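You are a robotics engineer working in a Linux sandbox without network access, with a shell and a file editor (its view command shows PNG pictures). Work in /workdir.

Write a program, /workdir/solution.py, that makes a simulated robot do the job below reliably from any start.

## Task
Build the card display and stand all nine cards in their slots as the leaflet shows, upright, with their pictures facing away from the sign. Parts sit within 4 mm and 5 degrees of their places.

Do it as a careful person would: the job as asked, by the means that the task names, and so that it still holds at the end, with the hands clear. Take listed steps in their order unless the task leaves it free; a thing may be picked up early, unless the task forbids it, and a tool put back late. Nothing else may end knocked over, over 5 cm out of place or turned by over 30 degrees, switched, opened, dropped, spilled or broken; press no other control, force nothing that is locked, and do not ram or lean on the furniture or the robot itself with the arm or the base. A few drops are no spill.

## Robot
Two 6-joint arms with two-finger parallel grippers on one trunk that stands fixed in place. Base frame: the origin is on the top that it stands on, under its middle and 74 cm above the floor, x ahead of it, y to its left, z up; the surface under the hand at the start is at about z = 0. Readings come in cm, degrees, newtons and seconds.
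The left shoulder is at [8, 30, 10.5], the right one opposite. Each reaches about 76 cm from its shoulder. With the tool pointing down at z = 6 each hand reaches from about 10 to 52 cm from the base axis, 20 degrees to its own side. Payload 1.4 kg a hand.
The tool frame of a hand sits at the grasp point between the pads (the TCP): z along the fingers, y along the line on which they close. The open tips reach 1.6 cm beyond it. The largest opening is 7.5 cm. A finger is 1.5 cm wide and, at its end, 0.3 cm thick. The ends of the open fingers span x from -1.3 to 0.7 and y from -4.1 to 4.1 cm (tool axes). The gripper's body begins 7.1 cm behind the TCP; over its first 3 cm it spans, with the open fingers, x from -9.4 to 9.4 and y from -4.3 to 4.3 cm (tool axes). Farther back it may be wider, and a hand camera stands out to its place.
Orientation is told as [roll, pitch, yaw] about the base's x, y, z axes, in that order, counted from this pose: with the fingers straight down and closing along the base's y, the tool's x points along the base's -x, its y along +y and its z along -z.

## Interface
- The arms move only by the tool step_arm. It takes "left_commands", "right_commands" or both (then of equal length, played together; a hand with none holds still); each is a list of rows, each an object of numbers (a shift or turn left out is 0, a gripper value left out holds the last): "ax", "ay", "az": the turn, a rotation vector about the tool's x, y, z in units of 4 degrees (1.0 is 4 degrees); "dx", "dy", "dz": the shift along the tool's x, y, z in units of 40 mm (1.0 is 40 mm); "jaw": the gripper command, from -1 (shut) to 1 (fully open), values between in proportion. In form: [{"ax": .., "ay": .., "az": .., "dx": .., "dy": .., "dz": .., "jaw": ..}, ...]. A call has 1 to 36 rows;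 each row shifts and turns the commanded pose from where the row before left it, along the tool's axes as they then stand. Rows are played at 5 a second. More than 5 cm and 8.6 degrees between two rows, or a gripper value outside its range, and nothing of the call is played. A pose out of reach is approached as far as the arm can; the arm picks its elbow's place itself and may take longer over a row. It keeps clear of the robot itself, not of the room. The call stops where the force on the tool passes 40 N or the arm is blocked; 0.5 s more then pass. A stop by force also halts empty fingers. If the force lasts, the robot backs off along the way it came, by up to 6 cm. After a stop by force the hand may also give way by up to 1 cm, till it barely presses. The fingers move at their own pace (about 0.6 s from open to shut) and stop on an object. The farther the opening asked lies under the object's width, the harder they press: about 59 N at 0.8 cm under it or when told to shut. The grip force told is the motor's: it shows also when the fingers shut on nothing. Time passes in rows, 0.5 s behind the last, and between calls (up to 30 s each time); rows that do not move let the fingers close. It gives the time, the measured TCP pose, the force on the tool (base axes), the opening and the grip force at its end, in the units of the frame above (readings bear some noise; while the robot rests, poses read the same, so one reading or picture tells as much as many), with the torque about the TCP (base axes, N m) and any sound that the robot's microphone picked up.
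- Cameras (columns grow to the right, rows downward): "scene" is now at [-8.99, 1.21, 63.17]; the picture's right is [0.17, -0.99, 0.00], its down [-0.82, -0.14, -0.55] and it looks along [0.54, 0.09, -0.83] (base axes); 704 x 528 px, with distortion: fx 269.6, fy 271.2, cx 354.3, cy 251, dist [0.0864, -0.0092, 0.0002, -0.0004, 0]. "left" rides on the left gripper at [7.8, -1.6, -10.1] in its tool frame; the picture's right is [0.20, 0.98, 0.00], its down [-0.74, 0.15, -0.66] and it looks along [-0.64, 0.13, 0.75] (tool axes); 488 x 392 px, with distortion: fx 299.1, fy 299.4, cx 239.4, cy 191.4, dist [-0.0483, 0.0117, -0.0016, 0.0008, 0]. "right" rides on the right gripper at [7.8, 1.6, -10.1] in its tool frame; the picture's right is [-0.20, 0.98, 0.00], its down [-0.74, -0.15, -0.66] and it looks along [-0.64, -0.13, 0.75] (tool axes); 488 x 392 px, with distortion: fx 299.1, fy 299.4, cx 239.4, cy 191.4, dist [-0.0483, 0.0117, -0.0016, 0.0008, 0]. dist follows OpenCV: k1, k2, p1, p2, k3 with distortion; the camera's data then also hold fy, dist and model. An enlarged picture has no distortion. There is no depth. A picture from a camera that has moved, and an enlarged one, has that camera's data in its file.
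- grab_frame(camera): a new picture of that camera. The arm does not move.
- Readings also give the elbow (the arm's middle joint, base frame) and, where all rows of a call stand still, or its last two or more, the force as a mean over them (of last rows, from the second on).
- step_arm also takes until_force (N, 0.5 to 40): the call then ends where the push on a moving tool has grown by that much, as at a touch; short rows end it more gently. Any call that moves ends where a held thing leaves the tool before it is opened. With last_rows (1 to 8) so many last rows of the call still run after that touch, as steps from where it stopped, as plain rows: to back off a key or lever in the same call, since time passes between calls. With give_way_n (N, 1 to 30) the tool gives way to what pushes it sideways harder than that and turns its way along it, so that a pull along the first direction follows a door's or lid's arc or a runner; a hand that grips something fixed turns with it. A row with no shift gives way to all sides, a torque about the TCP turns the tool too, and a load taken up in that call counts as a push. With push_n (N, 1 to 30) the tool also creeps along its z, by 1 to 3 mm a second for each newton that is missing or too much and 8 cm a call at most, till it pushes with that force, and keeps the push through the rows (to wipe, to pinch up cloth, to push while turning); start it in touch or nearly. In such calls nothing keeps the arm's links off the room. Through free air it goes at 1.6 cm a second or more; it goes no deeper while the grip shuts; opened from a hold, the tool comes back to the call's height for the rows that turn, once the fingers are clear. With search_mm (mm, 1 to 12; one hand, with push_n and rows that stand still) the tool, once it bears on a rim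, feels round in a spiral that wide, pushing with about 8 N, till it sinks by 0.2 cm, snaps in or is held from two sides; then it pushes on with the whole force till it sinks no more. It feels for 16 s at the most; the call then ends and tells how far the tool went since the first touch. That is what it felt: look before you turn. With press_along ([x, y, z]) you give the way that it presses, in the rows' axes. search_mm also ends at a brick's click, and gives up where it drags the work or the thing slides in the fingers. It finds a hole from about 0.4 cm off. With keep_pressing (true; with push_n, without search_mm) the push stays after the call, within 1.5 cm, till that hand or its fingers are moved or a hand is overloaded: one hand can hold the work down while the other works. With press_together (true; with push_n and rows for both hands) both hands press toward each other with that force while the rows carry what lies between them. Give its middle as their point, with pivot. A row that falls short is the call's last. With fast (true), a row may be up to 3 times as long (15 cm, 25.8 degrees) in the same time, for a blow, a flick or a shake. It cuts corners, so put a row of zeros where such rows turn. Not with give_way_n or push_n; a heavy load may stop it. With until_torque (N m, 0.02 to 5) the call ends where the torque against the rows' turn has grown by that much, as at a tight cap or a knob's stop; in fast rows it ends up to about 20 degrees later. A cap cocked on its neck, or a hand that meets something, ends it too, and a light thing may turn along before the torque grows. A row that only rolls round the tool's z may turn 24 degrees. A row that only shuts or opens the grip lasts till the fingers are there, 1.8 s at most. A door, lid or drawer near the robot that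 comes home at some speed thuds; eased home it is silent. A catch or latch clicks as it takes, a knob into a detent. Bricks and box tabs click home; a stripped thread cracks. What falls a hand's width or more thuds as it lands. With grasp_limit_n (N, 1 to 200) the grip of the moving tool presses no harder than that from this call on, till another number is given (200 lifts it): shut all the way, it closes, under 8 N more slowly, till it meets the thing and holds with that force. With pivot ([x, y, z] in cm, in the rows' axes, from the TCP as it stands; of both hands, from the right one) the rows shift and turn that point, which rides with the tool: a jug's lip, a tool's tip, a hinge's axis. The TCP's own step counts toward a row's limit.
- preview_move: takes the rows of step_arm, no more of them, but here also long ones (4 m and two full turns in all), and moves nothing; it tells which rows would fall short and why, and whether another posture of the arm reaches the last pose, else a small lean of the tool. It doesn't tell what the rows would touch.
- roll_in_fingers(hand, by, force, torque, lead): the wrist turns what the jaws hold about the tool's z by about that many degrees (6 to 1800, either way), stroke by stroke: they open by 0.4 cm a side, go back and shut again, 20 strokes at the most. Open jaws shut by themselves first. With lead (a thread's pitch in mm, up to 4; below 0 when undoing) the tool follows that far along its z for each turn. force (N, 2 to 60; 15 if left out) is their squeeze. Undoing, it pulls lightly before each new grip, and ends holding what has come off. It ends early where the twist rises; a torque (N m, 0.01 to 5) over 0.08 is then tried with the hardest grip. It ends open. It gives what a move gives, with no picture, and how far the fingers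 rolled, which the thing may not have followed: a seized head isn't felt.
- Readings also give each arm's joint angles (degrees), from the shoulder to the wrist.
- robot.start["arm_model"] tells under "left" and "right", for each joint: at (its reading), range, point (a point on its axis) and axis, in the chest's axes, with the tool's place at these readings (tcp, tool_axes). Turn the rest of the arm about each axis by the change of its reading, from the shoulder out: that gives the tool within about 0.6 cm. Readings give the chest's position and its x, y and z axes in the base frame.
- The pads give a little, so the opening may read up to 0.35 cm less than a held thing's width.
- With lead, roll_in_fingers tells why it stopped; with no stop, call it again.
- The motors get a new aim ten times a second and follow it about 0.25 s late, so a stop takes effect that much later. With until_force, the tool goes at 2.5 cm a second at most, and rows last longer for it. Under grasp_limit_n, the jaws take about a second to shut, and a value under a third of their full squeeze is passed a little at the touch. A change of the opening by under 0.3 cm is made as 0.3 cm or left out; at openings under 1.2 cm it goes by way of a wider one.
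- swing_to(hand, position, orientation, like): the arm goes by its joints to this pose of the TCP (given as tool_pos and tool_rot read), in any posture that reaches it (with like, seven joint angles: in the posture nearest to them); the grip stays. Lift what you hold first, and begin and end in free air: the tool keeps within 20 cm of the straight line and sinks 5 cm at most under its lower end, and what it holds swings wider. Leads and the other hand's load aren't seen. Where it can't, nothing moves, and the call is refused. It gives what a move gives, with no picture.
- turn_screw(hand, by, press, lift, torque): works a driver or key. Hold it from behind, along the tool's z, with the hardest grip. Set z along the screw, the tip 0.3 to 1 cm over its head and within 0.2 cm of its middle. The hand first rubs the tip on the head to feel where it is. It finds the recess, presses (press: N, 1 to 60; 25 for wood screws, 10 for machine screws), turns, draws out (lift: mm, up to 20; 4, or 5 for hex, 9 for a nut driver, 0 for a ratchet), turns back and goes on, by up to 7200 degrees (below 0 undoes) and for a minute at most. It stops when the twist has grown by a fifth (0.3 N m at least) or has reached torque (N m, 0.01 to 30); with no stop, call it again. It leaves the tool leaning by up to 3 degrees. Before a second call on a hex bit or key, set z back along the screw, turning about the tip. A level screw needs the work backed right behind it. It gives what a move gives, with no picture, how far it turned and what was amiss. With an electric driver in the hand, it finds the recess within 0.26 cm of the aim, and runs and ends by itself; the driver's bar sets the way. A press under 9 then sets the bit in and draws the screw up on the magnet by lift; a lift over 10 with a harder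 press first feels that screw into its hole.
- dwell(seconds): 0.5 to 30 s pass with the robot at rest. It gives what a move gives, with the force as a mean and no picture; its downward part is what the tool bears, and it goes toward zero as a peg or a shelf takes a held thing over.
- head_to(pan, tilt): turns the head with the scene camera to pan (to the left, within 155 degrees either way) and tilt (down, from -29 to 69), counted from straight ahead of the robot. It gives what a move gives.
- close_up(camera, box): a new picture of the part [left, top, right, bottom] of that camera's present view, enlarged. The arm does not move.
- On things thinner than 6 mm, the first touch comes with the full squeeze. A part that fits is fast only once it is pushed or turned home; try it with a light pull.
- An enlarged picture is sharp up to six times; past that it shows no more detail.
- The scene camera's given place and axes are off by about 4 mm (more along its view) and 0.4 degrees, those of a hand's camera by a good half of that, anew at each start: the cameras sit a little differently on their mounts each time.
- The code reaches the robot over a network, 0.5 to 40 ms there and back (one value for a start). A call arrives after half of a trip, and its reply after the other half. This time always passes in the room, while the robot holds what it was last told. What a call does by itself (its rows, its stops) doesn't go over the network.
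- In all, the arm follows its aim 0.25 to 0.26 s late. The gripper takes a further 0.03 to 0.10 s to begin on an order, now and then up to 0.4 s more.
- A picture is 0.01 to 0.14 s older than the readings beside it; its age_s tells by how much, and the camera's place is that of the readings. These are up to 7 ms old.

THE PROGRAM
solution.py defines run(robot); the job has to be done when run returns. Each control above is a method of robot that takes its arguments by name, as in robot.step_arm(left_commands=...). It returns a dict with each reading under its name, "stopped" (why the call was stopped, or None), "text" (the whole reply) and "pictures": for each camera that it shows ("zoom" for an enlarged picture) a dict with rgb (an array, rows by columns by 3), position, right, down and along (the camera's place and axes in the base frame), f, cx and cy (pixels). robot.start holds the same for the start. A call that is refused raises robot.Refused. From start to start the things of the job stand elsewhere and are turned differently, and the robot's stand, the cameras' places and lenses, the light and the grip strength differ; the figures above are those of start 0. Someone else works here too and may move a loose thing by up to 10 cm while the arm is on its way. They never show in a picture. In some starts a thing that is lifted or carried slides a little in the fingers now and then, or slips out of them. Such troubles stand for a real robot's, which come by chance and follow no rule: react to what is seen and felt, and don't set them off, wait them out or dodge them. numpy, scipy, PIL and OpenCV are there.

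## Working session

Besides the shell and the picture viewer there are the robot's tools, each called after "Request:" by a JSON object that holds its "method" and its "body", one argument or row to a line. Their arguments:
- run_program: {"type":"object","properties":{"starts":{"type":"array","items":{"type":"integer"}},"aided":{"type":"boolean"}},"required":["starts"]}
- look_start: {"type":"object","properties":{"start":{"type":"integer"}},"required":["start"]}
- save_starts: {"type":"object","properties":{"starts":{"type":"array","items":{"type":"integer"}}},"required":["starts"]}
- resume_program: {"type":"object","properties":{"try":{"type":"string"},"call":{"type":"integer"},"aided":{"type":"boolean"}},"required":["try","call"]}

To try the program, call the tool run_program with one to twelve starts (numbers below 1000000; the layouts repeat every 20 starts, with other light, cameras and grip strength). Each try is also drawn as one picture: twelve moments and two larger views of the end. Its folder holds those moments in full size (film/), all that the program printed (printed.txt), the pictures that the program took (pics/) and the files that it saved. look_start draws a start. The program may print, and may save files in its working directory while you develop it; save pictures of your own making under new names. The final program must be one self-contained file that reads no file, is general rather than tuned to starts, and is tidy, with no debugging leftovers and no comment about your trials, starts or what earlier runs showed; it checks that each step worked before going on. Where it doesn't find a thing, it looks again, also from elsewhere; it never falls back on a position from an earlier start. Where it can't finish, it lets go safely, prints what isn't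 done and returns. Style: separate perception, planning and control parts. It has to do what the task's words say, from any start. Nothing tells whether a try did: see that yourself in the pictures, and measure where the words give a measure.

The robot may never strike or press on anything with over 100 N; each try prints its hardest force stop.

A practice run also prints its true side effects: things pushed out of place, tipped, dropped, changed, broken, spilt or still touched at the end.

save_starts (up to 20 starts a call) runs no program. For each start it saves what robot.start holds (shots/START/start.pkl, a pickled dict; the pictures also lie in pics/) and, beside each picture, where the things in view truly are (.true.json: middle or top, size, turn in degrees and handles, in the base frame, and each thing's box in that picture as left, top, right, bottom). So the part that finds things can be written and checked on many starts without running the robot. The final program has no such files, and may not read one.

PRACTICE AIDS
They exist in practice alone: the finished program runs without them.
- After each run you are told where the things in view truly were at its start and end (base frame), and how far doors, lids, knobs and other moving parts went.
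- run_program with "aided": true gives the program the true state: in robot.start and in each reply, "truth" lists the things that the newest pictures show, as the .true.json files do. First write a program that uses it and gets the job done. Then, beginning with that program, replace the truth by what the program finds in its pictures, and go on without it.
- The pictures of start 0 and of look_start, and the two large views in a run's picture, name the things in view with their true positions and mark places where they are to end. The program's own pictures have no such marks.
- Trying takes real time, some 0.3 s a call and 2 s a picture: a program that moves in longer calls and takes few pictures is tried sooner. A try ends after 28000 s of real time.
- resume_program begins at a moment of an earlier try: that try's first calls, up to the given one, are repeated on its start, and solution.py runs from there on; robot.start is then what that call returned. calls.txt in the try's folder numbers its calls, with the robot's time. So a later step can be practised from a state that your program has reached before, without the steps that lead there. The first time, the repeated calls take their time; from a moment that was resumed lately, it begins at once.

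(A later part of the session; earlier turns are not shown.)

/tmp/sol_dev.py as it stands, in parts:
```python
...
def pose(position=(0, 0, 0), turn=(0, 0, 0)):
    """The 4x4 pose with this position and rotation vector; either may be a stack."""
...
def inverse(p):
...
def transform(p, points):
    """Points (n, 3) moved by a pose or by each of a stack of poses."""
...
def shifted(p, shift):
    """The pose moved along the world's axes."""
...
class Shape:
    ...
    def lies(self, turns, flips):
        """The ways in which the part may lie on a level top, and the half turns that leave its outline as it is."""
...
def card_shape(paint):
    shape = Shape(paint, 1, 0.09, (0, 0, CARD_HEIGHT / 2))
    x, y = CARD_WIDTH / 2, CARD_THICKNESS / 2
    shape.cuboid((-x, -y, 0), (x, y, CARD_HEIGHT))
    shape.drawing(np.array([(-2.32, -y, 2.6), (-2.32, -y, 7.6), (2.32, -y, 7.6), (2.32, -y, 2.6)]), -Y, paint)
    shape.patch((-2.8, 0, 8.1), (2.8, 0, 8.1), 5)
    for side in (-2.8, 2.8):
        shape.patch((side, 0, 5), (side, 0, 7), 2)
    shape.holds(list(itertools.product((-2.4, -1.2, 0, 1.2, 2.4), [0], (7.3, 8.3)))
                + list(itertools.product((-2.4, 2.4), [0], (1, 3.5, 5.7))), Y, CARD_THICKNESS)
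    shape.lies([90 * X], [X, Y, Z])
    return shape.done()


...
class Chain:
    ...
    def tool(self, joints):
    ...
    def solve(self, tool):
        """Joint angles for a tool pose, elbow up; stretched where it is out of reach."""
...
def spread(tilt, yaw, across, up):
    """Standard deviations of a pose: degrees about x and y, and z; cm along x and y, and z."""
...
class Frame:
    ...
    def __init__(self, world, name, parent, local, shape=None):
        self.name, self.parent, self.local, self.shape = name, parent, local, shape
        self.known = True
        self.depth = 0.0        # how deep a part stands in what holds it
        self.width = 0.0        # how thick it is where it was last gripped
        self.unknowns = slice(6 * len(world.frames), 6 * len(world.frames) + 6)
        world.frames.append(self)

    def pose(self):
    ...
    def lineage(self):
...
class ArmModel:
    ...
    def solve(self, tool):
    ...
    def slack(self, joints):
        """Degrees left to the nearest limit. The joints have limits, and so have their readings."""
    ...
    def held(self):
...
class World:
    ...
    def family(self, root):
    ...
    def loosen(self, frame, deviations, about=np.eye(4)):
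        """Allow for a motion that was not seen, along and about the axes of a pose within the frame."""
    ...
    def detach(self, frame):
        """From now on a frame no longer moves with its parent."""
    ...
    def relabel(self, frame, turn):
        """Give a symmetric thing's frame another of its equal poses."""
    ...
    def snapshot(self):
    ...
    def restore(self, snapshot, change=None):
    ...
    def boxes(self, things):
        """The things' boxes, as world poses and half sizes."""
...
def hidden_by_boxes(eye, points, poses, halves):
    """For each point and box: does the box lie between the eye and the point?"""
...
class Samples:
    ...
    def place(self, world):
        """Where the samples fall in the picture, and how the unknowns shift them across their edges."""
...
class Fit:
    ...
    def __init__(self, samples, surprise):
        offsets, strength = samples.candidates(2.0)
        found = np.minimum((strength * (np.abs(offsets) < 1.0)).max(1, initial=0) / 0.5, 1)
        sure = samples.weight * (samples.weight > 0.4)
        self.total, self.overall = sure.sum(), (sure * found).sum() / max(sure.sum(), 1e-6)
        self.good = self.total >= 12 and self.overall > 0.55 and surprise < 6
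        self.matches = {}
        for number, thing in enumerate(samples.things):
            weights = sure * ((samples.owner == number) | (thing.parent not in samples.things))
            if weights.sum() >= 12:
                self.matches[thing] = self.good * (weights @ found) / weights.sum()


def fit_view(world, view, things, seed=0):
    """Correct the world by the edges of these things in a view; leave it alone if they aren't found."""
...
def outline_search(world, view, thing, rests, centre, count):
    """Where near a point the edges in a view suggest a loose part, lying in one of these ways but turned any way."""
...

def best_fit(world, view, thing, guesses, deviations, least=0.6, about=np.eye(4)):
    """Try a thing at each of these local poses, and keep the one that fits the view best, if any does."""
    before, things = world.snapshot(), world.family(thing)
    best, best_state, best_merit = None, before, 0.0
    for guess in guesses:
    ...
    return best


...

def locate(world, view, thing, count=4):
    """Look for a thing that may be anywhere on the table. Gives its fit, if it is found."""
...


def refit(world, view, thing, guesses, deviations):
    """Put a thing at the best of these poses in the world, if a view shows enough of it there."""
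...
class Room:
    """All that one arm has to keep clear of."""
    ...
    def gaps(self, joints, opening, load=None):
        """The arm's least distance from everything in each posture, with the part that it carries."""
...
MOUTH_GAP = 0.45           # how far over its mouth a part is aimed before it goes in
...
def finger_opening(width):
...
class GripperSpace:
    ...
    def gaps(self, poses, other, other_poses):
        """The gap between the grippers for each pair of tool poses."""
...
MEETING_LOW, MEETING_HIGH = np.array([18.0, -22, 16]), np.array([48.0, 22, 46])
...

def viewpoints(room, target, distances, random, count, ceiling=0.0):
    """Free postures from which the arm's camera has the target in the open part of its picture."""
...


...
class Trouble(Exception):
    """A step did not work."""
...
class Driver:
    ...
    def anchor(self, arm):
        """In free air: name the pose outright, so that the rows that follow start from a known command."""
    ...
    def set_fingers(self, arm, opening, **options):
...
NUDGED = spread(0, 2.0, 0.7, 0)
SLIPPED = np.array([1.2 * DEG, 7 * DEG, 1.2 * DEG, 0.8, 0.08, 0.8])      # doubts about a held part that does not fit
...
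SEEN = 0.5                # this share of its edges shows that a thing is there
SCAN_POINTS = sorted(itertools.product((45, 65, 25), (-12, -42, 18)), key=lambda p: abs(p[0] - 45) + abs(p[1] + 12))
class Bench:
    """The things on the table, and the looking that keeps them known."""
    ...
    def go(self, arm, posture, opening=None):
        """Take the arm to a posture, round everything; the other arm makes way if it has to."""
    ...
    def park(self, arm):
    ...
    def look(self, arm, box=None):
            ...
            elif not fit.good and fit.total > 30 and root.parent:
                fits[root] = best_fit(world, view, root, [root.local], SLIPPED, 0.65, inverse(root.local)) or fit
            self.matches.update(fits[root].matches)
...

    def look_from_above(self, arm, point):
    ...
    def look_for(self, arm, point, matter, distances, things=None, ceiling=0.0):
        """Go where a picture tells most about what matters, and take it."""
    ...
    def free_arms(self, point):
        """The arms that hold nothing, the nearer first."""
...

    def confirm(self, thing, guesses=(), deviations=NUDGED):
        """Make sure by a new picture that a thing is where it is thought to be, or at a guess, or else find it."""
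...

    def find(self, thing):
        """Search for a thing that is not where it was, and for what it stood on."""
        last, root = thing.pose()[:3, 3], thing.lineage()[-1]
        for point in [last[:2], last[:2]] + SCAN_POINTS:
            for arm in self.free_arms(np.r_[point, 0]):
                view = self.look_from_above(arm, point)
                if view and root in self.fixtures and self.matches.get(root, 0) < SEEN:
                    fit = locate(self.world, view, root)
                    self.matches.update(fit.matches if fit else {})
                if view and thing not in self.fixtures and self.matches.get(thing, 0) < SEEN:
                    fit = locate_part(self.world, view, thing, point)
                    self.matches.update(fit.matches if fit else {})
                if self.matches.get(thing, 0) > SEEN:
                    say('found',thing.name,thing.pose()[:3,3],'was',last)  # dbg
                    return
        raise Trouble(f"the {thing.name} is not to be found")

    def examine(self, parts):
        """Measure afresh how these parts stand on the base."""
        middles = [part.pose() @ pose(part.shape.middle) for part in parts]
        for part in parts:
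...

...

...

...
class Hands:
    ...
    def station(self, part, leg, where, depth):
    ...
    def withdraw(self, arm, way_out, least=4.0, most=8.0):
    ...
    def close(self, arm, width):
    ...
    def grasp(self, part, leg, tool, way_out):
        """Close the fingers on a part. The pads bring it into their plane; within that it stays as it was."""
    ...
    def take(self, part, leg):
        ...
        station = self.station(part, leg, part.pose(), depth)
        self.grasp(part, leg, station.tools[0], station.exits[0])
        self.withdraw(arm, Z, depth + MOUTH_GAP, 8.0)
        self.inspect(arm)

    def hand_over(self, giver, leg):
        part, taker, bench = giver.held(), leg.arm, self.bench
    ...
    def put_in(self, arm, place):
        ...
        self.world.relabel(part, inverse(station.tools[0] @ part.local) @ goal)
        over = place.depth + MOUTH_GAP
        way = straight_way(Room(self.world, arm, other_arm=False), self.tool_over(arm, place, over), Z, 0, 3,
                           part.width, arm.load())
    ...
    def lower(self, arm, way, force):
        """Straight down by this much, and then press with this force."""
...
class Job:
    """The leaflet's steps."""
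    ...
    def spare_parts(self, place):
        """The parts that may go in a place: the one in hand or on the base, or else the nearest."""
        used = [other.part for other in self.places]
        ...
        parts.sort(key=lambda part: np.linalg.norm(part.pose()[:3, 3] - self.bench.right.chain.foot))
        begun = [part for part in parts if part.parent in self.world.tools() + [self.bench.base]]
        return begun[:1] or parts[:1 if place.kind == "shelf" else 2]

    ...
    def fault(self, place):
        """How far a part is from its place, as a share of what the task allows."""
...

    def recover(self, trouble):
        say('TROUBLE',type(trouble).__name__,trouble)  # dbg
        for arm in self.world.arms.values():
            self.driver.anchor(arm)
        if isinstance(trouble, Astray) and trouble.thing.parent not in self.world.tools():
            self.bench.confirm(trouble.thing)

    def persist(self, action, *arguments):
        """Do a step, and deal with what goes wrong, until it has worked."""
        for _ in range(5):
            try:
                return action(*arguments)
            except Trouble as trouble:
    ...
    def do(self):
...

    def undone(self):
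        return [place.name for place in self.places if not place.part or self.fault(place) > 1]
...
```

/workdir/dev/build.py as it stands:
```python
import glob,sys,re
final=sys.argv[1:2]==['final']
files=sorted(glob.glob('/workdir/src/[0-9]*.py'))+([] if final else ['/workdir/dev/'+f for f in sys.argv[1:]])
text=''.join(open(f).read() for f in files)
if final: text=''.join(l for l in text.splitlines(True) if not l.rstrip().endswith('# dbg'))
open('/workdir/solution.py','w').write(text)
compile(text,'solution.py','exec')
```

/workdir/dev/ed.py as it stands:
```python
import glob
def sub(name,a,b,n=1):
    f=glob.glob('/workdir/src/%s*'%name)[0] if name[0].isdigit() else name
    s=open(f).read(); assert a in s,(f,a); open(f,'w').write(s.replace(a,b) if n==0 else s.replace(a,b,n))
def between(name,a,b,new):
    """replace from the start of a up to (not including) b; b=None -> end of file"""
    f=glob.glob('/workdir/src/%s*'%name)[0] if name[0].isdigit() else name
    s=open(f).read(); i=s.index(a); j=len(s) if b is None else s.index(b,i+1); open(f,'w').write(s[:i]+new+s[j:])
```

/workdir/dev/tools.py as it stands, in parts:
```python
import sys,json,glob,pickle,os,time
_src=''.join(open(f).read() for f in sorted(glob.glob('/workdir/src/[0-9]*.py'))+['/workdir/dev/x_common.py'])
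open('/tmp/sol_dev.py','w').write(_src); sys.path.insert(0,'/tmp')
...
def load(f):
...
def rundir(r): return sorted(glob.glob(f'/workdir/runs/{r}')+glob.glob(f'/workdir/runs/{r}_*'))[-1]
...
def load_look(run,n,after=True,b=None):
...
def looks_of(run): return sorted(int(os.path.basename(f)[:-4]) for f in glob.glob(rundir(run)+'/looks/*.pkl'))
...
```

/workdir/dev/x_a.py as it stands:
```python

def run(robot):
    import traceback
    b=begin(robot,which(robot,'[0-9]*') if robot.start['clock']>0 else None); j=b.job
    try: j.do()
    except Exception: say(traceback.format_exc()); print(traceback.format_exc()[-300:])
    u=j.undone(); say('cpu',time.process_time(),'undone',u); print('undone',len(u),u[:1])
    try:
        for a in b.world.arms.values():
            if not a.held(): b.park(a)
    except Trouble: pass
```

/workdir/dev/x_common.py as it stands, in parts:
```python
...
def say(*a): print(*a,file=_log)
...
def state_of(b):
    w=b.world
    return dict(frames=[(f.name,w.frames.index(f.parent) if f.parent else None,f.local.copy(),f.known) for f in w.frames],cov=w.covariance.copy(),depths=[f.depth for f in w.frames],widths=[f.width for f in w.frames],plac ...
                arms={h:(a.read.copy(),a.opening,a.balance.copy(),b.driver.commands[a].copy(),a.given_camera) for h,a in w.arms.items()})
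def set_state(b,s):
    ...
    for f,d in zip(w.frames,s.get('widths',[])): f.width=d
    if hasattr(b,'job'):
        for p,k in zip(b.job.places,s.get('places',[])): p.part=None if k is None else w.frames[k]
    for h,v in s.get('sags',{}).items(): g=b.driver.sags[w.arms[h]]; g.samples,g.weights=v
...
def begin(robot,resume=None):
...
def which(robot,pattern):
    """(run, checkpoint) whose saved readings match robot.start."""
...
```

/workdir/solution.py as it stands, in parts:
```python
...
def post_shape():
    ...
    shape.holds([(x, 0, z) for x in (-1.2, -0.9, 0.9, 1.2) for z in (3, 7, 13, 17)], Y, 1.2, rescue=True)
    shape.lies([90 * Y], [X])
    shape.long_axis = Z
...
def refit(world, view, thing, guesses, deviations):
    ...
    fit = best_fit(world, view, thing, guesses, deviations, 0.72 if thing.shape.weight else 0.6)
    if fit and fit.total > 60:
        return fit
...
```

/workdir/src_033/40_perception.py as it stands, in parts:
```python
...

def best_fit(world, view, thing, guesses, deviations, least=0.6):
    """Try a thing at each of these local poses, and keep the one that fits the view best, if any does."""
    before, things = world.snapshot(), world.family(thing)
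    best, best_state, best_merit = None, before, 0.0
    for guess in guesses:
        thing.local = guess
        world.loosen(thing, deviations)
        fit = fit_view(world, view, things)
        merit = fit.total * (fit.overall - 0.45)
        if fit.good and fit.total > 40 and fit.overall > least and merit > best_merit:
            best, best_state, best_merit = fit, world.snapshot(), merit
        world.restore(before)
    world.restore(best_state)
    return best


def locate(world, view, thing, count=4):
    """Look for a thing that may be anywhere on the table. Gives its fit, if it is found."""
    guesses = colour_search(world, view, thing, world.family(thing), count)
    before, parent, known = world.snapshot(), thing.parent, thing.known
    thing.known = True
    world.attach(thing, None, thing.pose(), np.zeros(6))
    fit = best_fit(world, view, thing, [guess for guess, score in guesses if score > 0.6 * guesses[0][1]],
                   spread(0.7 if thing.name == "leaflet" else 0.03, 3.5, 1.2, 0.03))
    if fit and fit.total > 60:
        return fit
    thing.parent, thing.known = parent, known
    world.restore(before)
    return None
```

View /workdir/view/a.png

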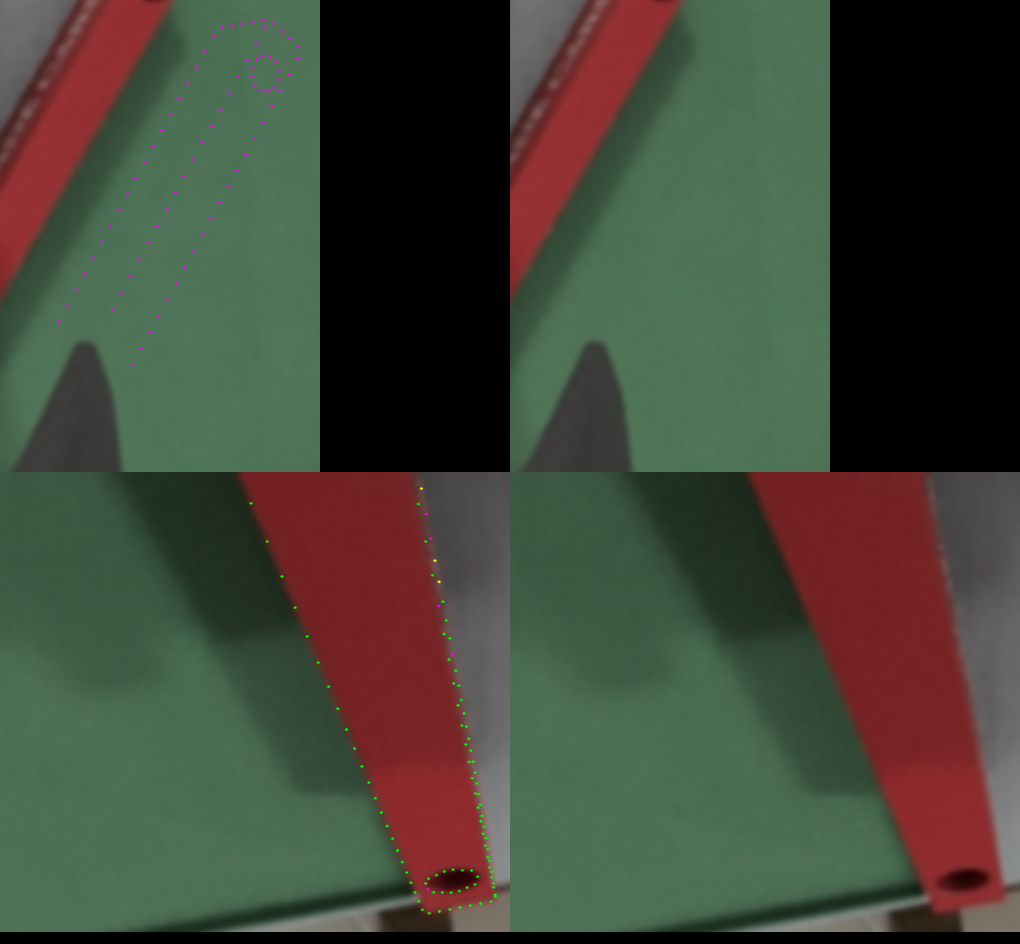

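```bash
cd /workdir/dev; cat > /tmp/e5.py <<'E'
import sys; sys.path.insert(0,'/workdir/dev')
from ed import *
sub('40','''        self.width = 0.0        # how thick it is where it was last gripped
''','''        self.width = 0.0        # how thick it is where it was last gripped
        self.homes = []         # poses, each with its depth, into which it may fall back from the fingers
''')
between('40','def best_fit(','def locate(','''def best_fit(world, view, thing, guesses, deviations, least=0.6):
    """Try a thing at each of these local poses, and keep the one that fits the view best, if any does.

    The deviations go by the world's axes for a thing on the table, by the tool's for a held one, else by its own.
    """
    before, things = world.snapshot(), world.family(thing)
    best, best_state, best_merit = None, before, 0.0
    for guess in guesses:
        thing.local = guess
        level = inverse(guess) @ pose(transform(guess, thing.shape.middle[None])[0])
        world.loosen(thing, deviations, level if not thing.parent else np.eye(4) if thing.parent.shape else inverse(guess))
        fit = fit_view(world, view, things)
        if fit.good and fit.total > 30 and fit.overall > least and fit.merit > best_merit:
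            best, best_state, best_merit = fit, world.snapshot(), fit.merit
        world.restore(before)
    world.restore(best_state)
    return best


def twin_merits(world, view, part):
    """How well a view shows a part each way round."""
    before, merits = world.snapshot(), []
    for twin in part.shape.twins:
        world.relabel(part, twin)
        merits.append(fit_view(world, view, [part]).merit)
        world.restore(before)
    return np.array(merits)


def floor_under(world, part, where):
    """The height of the table, tray or base that most of a part at this pose lies over."""
    poses, halves = world.boxes([thing for thing in world.things() if thing is not part])
    tops = poses[:, 2, 3] + np.sum(np.abs(poses[:, 2, :3]) * halves, 1)
    points = transform(where, part.shape.skin)
    over = hidden_by_boxes(99999 * Z, points * (1, 1, 0), poses[tops < 2.7], halves[tops < 2.7])
    return np.percentile((over * tops[tops < 2.7]).max(1, initial=0), 60)


def locate_part(world, view, part, near):
    """Look round a point for a part that has been moved aside or has fallen. Gives its fit, if it is found."""
    last, shape, guesses = part.pose(), part.shape, []
    for _, guess in outline_search(world, view, part, shifted(shape.rests, 0.5 * Z), near, 14):
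        to_eye = (view.camera.pose() - guess)[:3, 3]
        if abs(guess[2, 0]) > 0.5 or shape.long_axis is not X or guess[:3, 0] @ last[:3, 0] > 0:
            guesses.append(shifted(guess, (floor_under(world, part, guess) - 0.5) * to_eye / to_eye[2]))
    guesses = [home for home, _ in part.homes] + [guess @ twin for guess in guesses[:6] for twin in shape.twins]
    fit = refit(world, view, part, guesses, spread(2.0, 2.5, 0.6, 0.3))
    if fit:
        part.depth = max([depth for home, depth in part.homes if np.abs(part.pose() - home).max() < 0.7], default=0.0)
    return fit


''')
sub('40','''        self.good = self.total >= 12''','''        self.merit = self.total * (self.overall - 0.45)
        self.good = self.total >= 12''')
sub('70',', SLIPPED, 0.65, inverse(root.local))',', SLIPPED, 0.65)')
between('70','    def confirm(self','    def find(self','''    def look_at(self, thing, distances):
        """Take a picture that tells well where a thing is."""
        middle = transform(thing.pose(), thing.shape.skin).mean(0)
        rows = np.eye(len(self.world.covariance))[thing.unknowns] / spread(0.2, 0.2, 0.03, 0.03)[:, None]
        self.matches.pop(thing, None)
        for arm in self.free_arms(middle):
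            view = self.look_for(arm, middle, rows, distances, [thing], 8.0)
            if view:
                return view
        return None

    def confirm(self, thing, guesses=(), deviations=NUDGED):
        """Make sure by a new picture that a thing is where it is thought to be, or at a guess, or else find it."""
        for _ in range(2):
            view = self.look_at(thing, (22, 50))
            if view and (len(guesses) or self.matches.get(thing, 0) < SEEN):
                fit = best_fit(self.world, view, thing, [thing.local, *guesses], deviations)
                self.matches[thing] = fit.matches.get(thing, 0) if fit else 0
            if self.matches.get(thing, 0) > SEEN:
                return
        self.find(thing)

    def study(self, part):
        """Measure a part that has been found anew, and tell by its details which way round it is."""
        views, twins = 0, part.shape.twins
        merits = np.zeros(len(twins))
        for _ in range(3):
            view = self.look_at(part, (18, 38))
            if view:
                merits += twin_merits(self.world, view, part)
                say('  study',part.name,merits)  # dbg
                best = merits.argmax()
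                self.world.relabel(part, twins[best])
                merits = merits[np.arange(len(twins)) ^ best]

''')
sub('70','''        views, twins = 0, part.shape.twins
        merits = np.zeros(len(twins))
''','''        twins, merits = part.shape.twins, np.zeros(len(part.shape.twins))
''')
between('70','    def find(self','    def examine(self','''    def find(self, thing):
        """Search for a thing that is not where it was, and for what it stood on."""
        last, root = thing.pose()[:3, 3], thing.lineage()[-1]
        self.matches.pop(thing, None)
        for point in [last[:2]] * 3 + SCAN_POINTS:
            for arm in self.free_arms(np.r_[point, 0]):
                view = self.look_from_above(arm, point)
                if view and root in self.fixtures and self.matches.get(root, 0) < SEEN:
                    fit = locate(self.world, view, root)
                    self.matches.update(fit.matches if fit else {})
                if self.matches.get(thing, 0) > SEEN:
                    return
                if view and thing not in self.fixtures and locate_part(self.world, view, thing, point):
                    self.study(thing)
                    say('found',thing.name,thing.pose()[:3,3],thing.pose()[2,:3],thing.depth,'was',last,self.matches.get(thing))  # dbg
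                    if self.matches.get(thing, 0) > SEEN:
                        return
        raise Trouble(f"the {thing.name} is not to be found")

''')
sub('75','''        self.grasp(part, leg, station.tools[0], station.exits[0])
        self.withdraw(arm, Z, depth + MOUTH_GAP, 8.0)
''','''        part.homes.append((part.pose(), depth))
        self.grasp(part, leg, station.tools[0], station.exits[0])
        self.withdraw(arm, Z, depth + MOUTH_GAP, 8.0)
''')
sub('75','''        over = place.depth + MOUTH_GAP
        way = straight_way''','''        part.homes.append((goal, place.depth))
        over = place.depth + MOUTH_GAP
        way = straight_way''')
sub('75','''    def hand_over(self''','''    def check_grip(self, arm):
        """If the held part has slipped out of the fingers, search for it."""
        part = arm.held()
        if part and not self.close(arm, part.width):
            self.world.detach(part)
            part.known = False
            self.withdraw(arm, Z, 0.0, 6.0)
            self.bench.find(part)

    def put_down(self, arm):
        """Lay the held part on a free spot of the table."""
        part, posture = arm.held(), resting_posture(Room(self.world, arm), self.bench.random)
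        if posture is None:
            raise Trouble(f"there is no room to put down the {part.name}")
        self.bench.go(arm, posture)
        self.lower(arm, 0.5, 1.0)
        self.world.detach(part)
        self.driver.set_fingers(arm, finger_opening(part.width))
        self.withdraw(arm, -arm.tool.pose()[:3, 2])

    def hand_over(self''')
sub('50','''def viewpoints(''','''def resting_posture(room, random, tries=20000):
    """A free posture in which the held part is just over the bare table, and lies as flat as it can."""
    arm, part = room.arm, room.arm.held()
    tools = pose(random.uniform(MEETING_LOW, MEETING_HIGH, (tries, 3)) * (1, 2, 0), Rotation.random(tries, random).as_rotvec())
    tools = tools[tools[:, 2, 2] < -0.3]
    tools = shifted(tools, np.outer(0.7 - transform(tools, arm.load())[..., 2].min(1), Z))
    postures = arm.solve(tools[np.argsort((tools @ part.local @ pose(part.shape.middle))[:, 2, 3])])
    postures = postures[arm.slack(postures) > 8]
    return next(iter(postures[room.gaps(postures, finger_opening(part.width), arm.load()) > 0.5]), None)


def viewpoints(''')
sub('80','''        begun = [part for part in parts if part.parent in self.world.tools() + [self.bench.base]]
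        return begun[:1] or parts[:1 if place.kind == "shelf" else 2]''','''        held = [part for part in parts if part.parent in self.world.tools()]
        return held or [part for part in parts if part.homes][:1] or parts[:1 if place.kind == "shelf" else 2]''')
sub('80','the one in hand or on the base, or else the nearest','the one that has been handled, or else the nearest')
between('80','    def recover(self','    def persist(self','''    def recover(self, trouble):
        say('TROUBLE',type(trouble).__name__,trouble)  # dbg
        arms = self.world.arms.values()
        astray = isinstance(trouble, Astray) and trouble.thing.parent not in self.world.tools()
        for arm in arms:
            self.driver.anchor(arm)
        for arm in arms:
            self.hands.check_grip(arm)
        if astray:
            self.bench.confirm(trouble.thing)

''')
between('80','    def undone(self',None,'''    def finish(self):
        """Lay down whatever is still held, and take the hands clear."""
        for arm in self.world.arms.values():
            try:
                if arm.held():
                    self.hands.put_down(arm)
                self.bench.park(arm)
            except Trouble as trouble:
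                print(f"The {arm.hand} arm stays where it is: {trouble}.")

    def undone(self):
        return [place.name for place in self.places if not place.part or self.fault(place) > 1]


def run(robot):
    job = Job(Bench(robot))
    try:
        job.do()
    except Trouble as trouble:
        print(f"Giving up: {trouble}.")
    job.finish()
    undone = job.undone()
    print(f"Not done: {', '.join(undone)}." if undone else "The display is built and all nine cards stand in it.")
''')
sub('20','shape.lies([90 * X], [X, Y, Z])','shape.lies([90 * X], [X, Y, Z])\n    shape.long_axis = Y')
open('x_a.py','w').write('''

def run(robot):
    import traceback
    b=begin(robot,which(robot,'[0-9]*') if robot.start['clock']>0 else None); j=b.job
    try: j.do()
    except Exception: say(traceback.format_exc()); print(traceback.format_exc()[-300:])
    j.finish()
    u=j.undone(); say('cpu',time.process_time(),'undone',u); print('undone',len(u),u[:1])
''')
sub('x_common.py',"widths=[f.width for f in w.frames],","widths=[f.width for f in w.frames],homes=[list(f.homes) for f in w.frames],")
sub('x_common.py',"    if hasattr(b,'job'):\n        for p,k","    for f,d in zip(w.frames,s.get('homes',[])): f.homes=d\n    if hasattr(b,'job'):\n        for p,k")
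E
python3 /tmp/e5.py; python3 build.py x_common.py x_a.py; cat > t25.py <<'E'
from tools import *
for run,name,k,lo in (('041_start35','sign',0,441),('041_start19','shelf',2,0),('041_start38','shelf',1,0)):
    L=open(rundir(run)+'/log.txt').read().split('\n')
    if not lo:
        i=[i for i,l in enumerate(L) if 'left the tool' in l or l.startswith('rake 240')][0]
        lo=int([l for l in L[i:] if l.startswith('  [')][1].split(']')[0][3:])
    for n in [n for n in looks_of(run) if n>=lo][:7]:
        b,a,v=load_look(run,n,False); part=b.sign if name=='sign' else b.shelves[k]
        if part.parent in b.world.tools(): b.world.detach(part); part.known=False
        t=time.time(); f=locate_part(b.world,v,part,part.pose()[:2,3] if run!='041_start38' else np.array([66,-32.]))
        print(run,n,f and ('%d %.2f'%(f.total,f.overall),transform(part.pose(),part.shape.middle[None])[0],part.pose()[2,:3],twin_merits(b.world,v,part)),'%.1f'%(time.time()-t))
E
python3 t25.py | sed 's/array//g'
```

```text
041_start35 441 ('116 0.73', ([ 56.8 , -19.5 ,   2.17]), ([ 0.01, -0.01, -1.  ]), ([32.47, 25.24])) 1.1
041_start35 443 ('80 0.83', ([ 56.66, -19.54,   2.07]), ([ 0.01,  0.11, -0.99]), ([29.99, 26.45])) 0.9
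041_start35 446 ('108 0.96', ([ 56.76, -19.37,   2.08]), ([ 0.01, -0.01, -1.  ]), ([55.07, 45.85])) 1.0
041_start35 448 ('81 1.00', ([ 56.64, -19.52,   2.26]), ([ 0.  , -0.02, -1.  ]), ([45.65, 41.8 ])) 0.9
041_start35 453 None 0.9
041_start35 456 None 0.8
041_start35 459 None 0.4
041_start19 344 ('113 0.84', ([ 70.97, -36.04,   2.07]), ([-0.,  1.,  0.]), ([45.44, 34.1 ])) 1.1
041_start19 346 ('176 0.92', ([ 71.61, -35.63,   2.17]), ([-0.,  1.,  0.]), ([80.93, 48.27])) 1.1
041_start19 348 ('61 0.73', ([ 72.86, -34.2 ,   1.17]), ([-0.  , -0.02, -1.  ]), ([16.94, 17.5 ])) 0.7
041_start19 350 None 1.0
041_start19 352 None 0.8
041_start19 354 ('73 0.98', ([ 71.08, -35.32,   2.37]), ([ 0.01,  1.  , -0.03]), ([37.99, 23.65])) 0.8
041_start19 356 None 0.9
041_start38 312 None 1.0
041_start38 316 None 1.0
041_start38 317 None 1.0
041_start38 321 None 1.0
041_start38 322 None 1.0
041_start38 326 None 1.0
041_start38 327 None 1.0
```

```bash
cd /workdir/dev; cat > /tmp/e6.py <<'E'
import sys; sys.path.insert(0,'/workdir/dev')
from ed import *
between('70','    def study(self','    def find(self','''    def study(self, part):
        """Measure a part that has been found anew, and tell by its details which way round it is."""
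        merits = np.zeros(len(part.shape.twins))
        for _ in range(3):
            view = self.look_at(part, (18, 38))
            merits += twin_merits(self.world, view, part) if view else 0
            say('  study',part.name,merits)  # dbg
        if merits.argmax():
            self.world.relabel(part, part.shape.twins[merits.argmax()])
            self.look_at(part, (18, 38))

''')
sub('40','''        if abs(guess[2, 0]) > 0.5 or shape.long_axis is not X or guess[:3, 0] @ last[:3, 0] > 0:''','''        if abs(guess[2, 0]) > 0.5 or guess[:3, 0] @ last[:3, 0] > 0:      # a sign rolls; it does not turn end for end''')
sub('20','shape.lies([90 * Y], [X])','shape.lies([90 * X], [X])')
sub('20','\n    shape.long_axis = Y','')
sub('40','if fit and fit.total > 60:','if fit and fit.total > 45 and fit.merit > (22 if thing.shape.weight else 12):')
E
python3 /tmp/e6.py; python3 build.py x_common.py x_a.py; sed -i "s/which(robot,'\[0-9\]\*')/which(robot,'041*')/" ../solution.py; grep -c "041\*" ../solution.py
```

```text
1
```

Request:
{"method": "resume_program", "body": {
  "try": "041_start21",
  "call": 674
}}

```text
start 21: the program ran to its end; ended at 2065 s after 380 calls; force stops 0; side effects: none; picture: runs/044_start21/film.png
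truly, at the start (base frame, cm): display base middle [43.4, -8.4, 2.5], turned 133.0 degrees; stepped side middle [22.6, 22.3, 6.2], turned 135.0 degrees; sign post middle [10.3, 9.4, 10.5], turned 135.0 degrees; stepped side middle [19.7, 25.1, 6.2], turned 135.0 degrees; sign post middle [10.5, 15.6, 10.5], turned 135.0 degrees; display sign middle [61.3, -20.8, 2.8], turned -138.0 degrees; card shelf middle [74.3, -35.0, 1.3], turned -138.0 degrees; red tree card middle [24.7, 15.1, 5.0], turned 135.0 degrees; blue star card middle [29.1, 7.0, 5.0], turned 135.0 degrees; yellow bauble card middle [17.1, 7.5, 5.0], turned 135.0 degrees; card shelf middle [69.8, -30.1, 1.3], turned -138.0 degrees; green heart card middle [36.7, 14.6, 5.0], turned 135.0 degrees; pink snowman card middle [28.6, 18.9, 5.0], turned 135.0 degrees; purple wreath card middle [32.9, 10.8, 5.0], turned 135.0 degrees; card shelf middle [65.4, -25.2, 1.3], turned -138.0 degrees; orange gift card middle [25.2, 3.2, 5.0], turned 135.0 degrees
truly, at the end (base frame, cm): display base middle [39.9, -14.5, 2.5], turned 54.0 degrees; stepped side middle [48.4, -5.8, 6.3], turned 54.0 degrees; sign post middle [38.7, -3.2, 12.2], turned 38.0 degrees; stepped side middle [34.2, -25.2, 6.3], turned 54.0 degrees; sign post middle [28.7, -16.9, 12.2], turned 97.0 degrees; display sign middle [33.7, -10.0, 21.9], turned 54.0 degrees; card shelf middle [37.7, -12.9, 10.8], turned -126.0 degrees; red tree card middle [40.5, -24.0, 8.7], turned 54.0 degrees; blue star card middle [45.0, -18.1, 8.7], turned 54.0 degrees; yellow bauble card middle [49.1, -12.0, 8.7], turned 54.0 degrees; card shelf middle [41.4, -15.5, 7.8], turned -126.0 degrees; green heart card middle [37.2, -21.3, 11.7], turned 54.0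 degrees; pink snowman card middle [41.5, -15.4, 11.7], turned 54.0 degrees; purple wreath card middle [45.7, -9.6, 11.7], turned 54.0 degrees; card shelf middle [44.9, -18.1, 4.8], turned -126.0 degrees; orange gift card middle [33.5, -18.7, 14.7], turned 54.0 degrees
undone 0 []
```

```bash
cd /workdir; ls; ls runs | tail -20; wc -l src/*; cat dev/lg.sh
```

```text
dev
pics
runs
shots
solution.py
src
src_033
src_043
start0
view
037_start12
037_start14
037_start15
037_start17
037_start18
037_start2
038_start12
039_start12
040_start12
041_start19
041_start21
041_start22
041_start31
041_start34
041_start35
041_start37
041_start38
042_start21
043_start21
044_start21
    22 src/00_head.py
    70 src/10_geometry.py
   308 src/20_kit.py
   133 src/30_kinematics.py
   746 src/40_perception.py
   547 src/50_planning.py
   135 src/55_sliding.py
   207 src/60_control.py
   250 src/70_task.py
   344 src/75_hands.py
   188 src/80_job.py
  2950 total
#!/bin/bash
# lg.sh run from-pattern nlines [all]
f=$(ls -d /workdir/runs/$1 /workdir/runs/$1_* 2>/dev/null | tail -1)/log.txt
if [ -z "$4" ]; then grep -v -e '^  \[' -e 'drag' -e doubt -e checkpoint -e '^> ' -e '^ *File' -e '^    ' $f; else grep -v -e drag -e checkpoint -e '^> ' -e '^ *File' -e '^    [^d]' $f; fi | sed 's/array//g; s/np.float64//g; s/  */ /g; s/\[ /[/g; s/\(\.[0-9][0-9]\)[0-9]*/\1/g' | cut -c1-160 | awk "/$2/{p=1} p" | head -$3
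```

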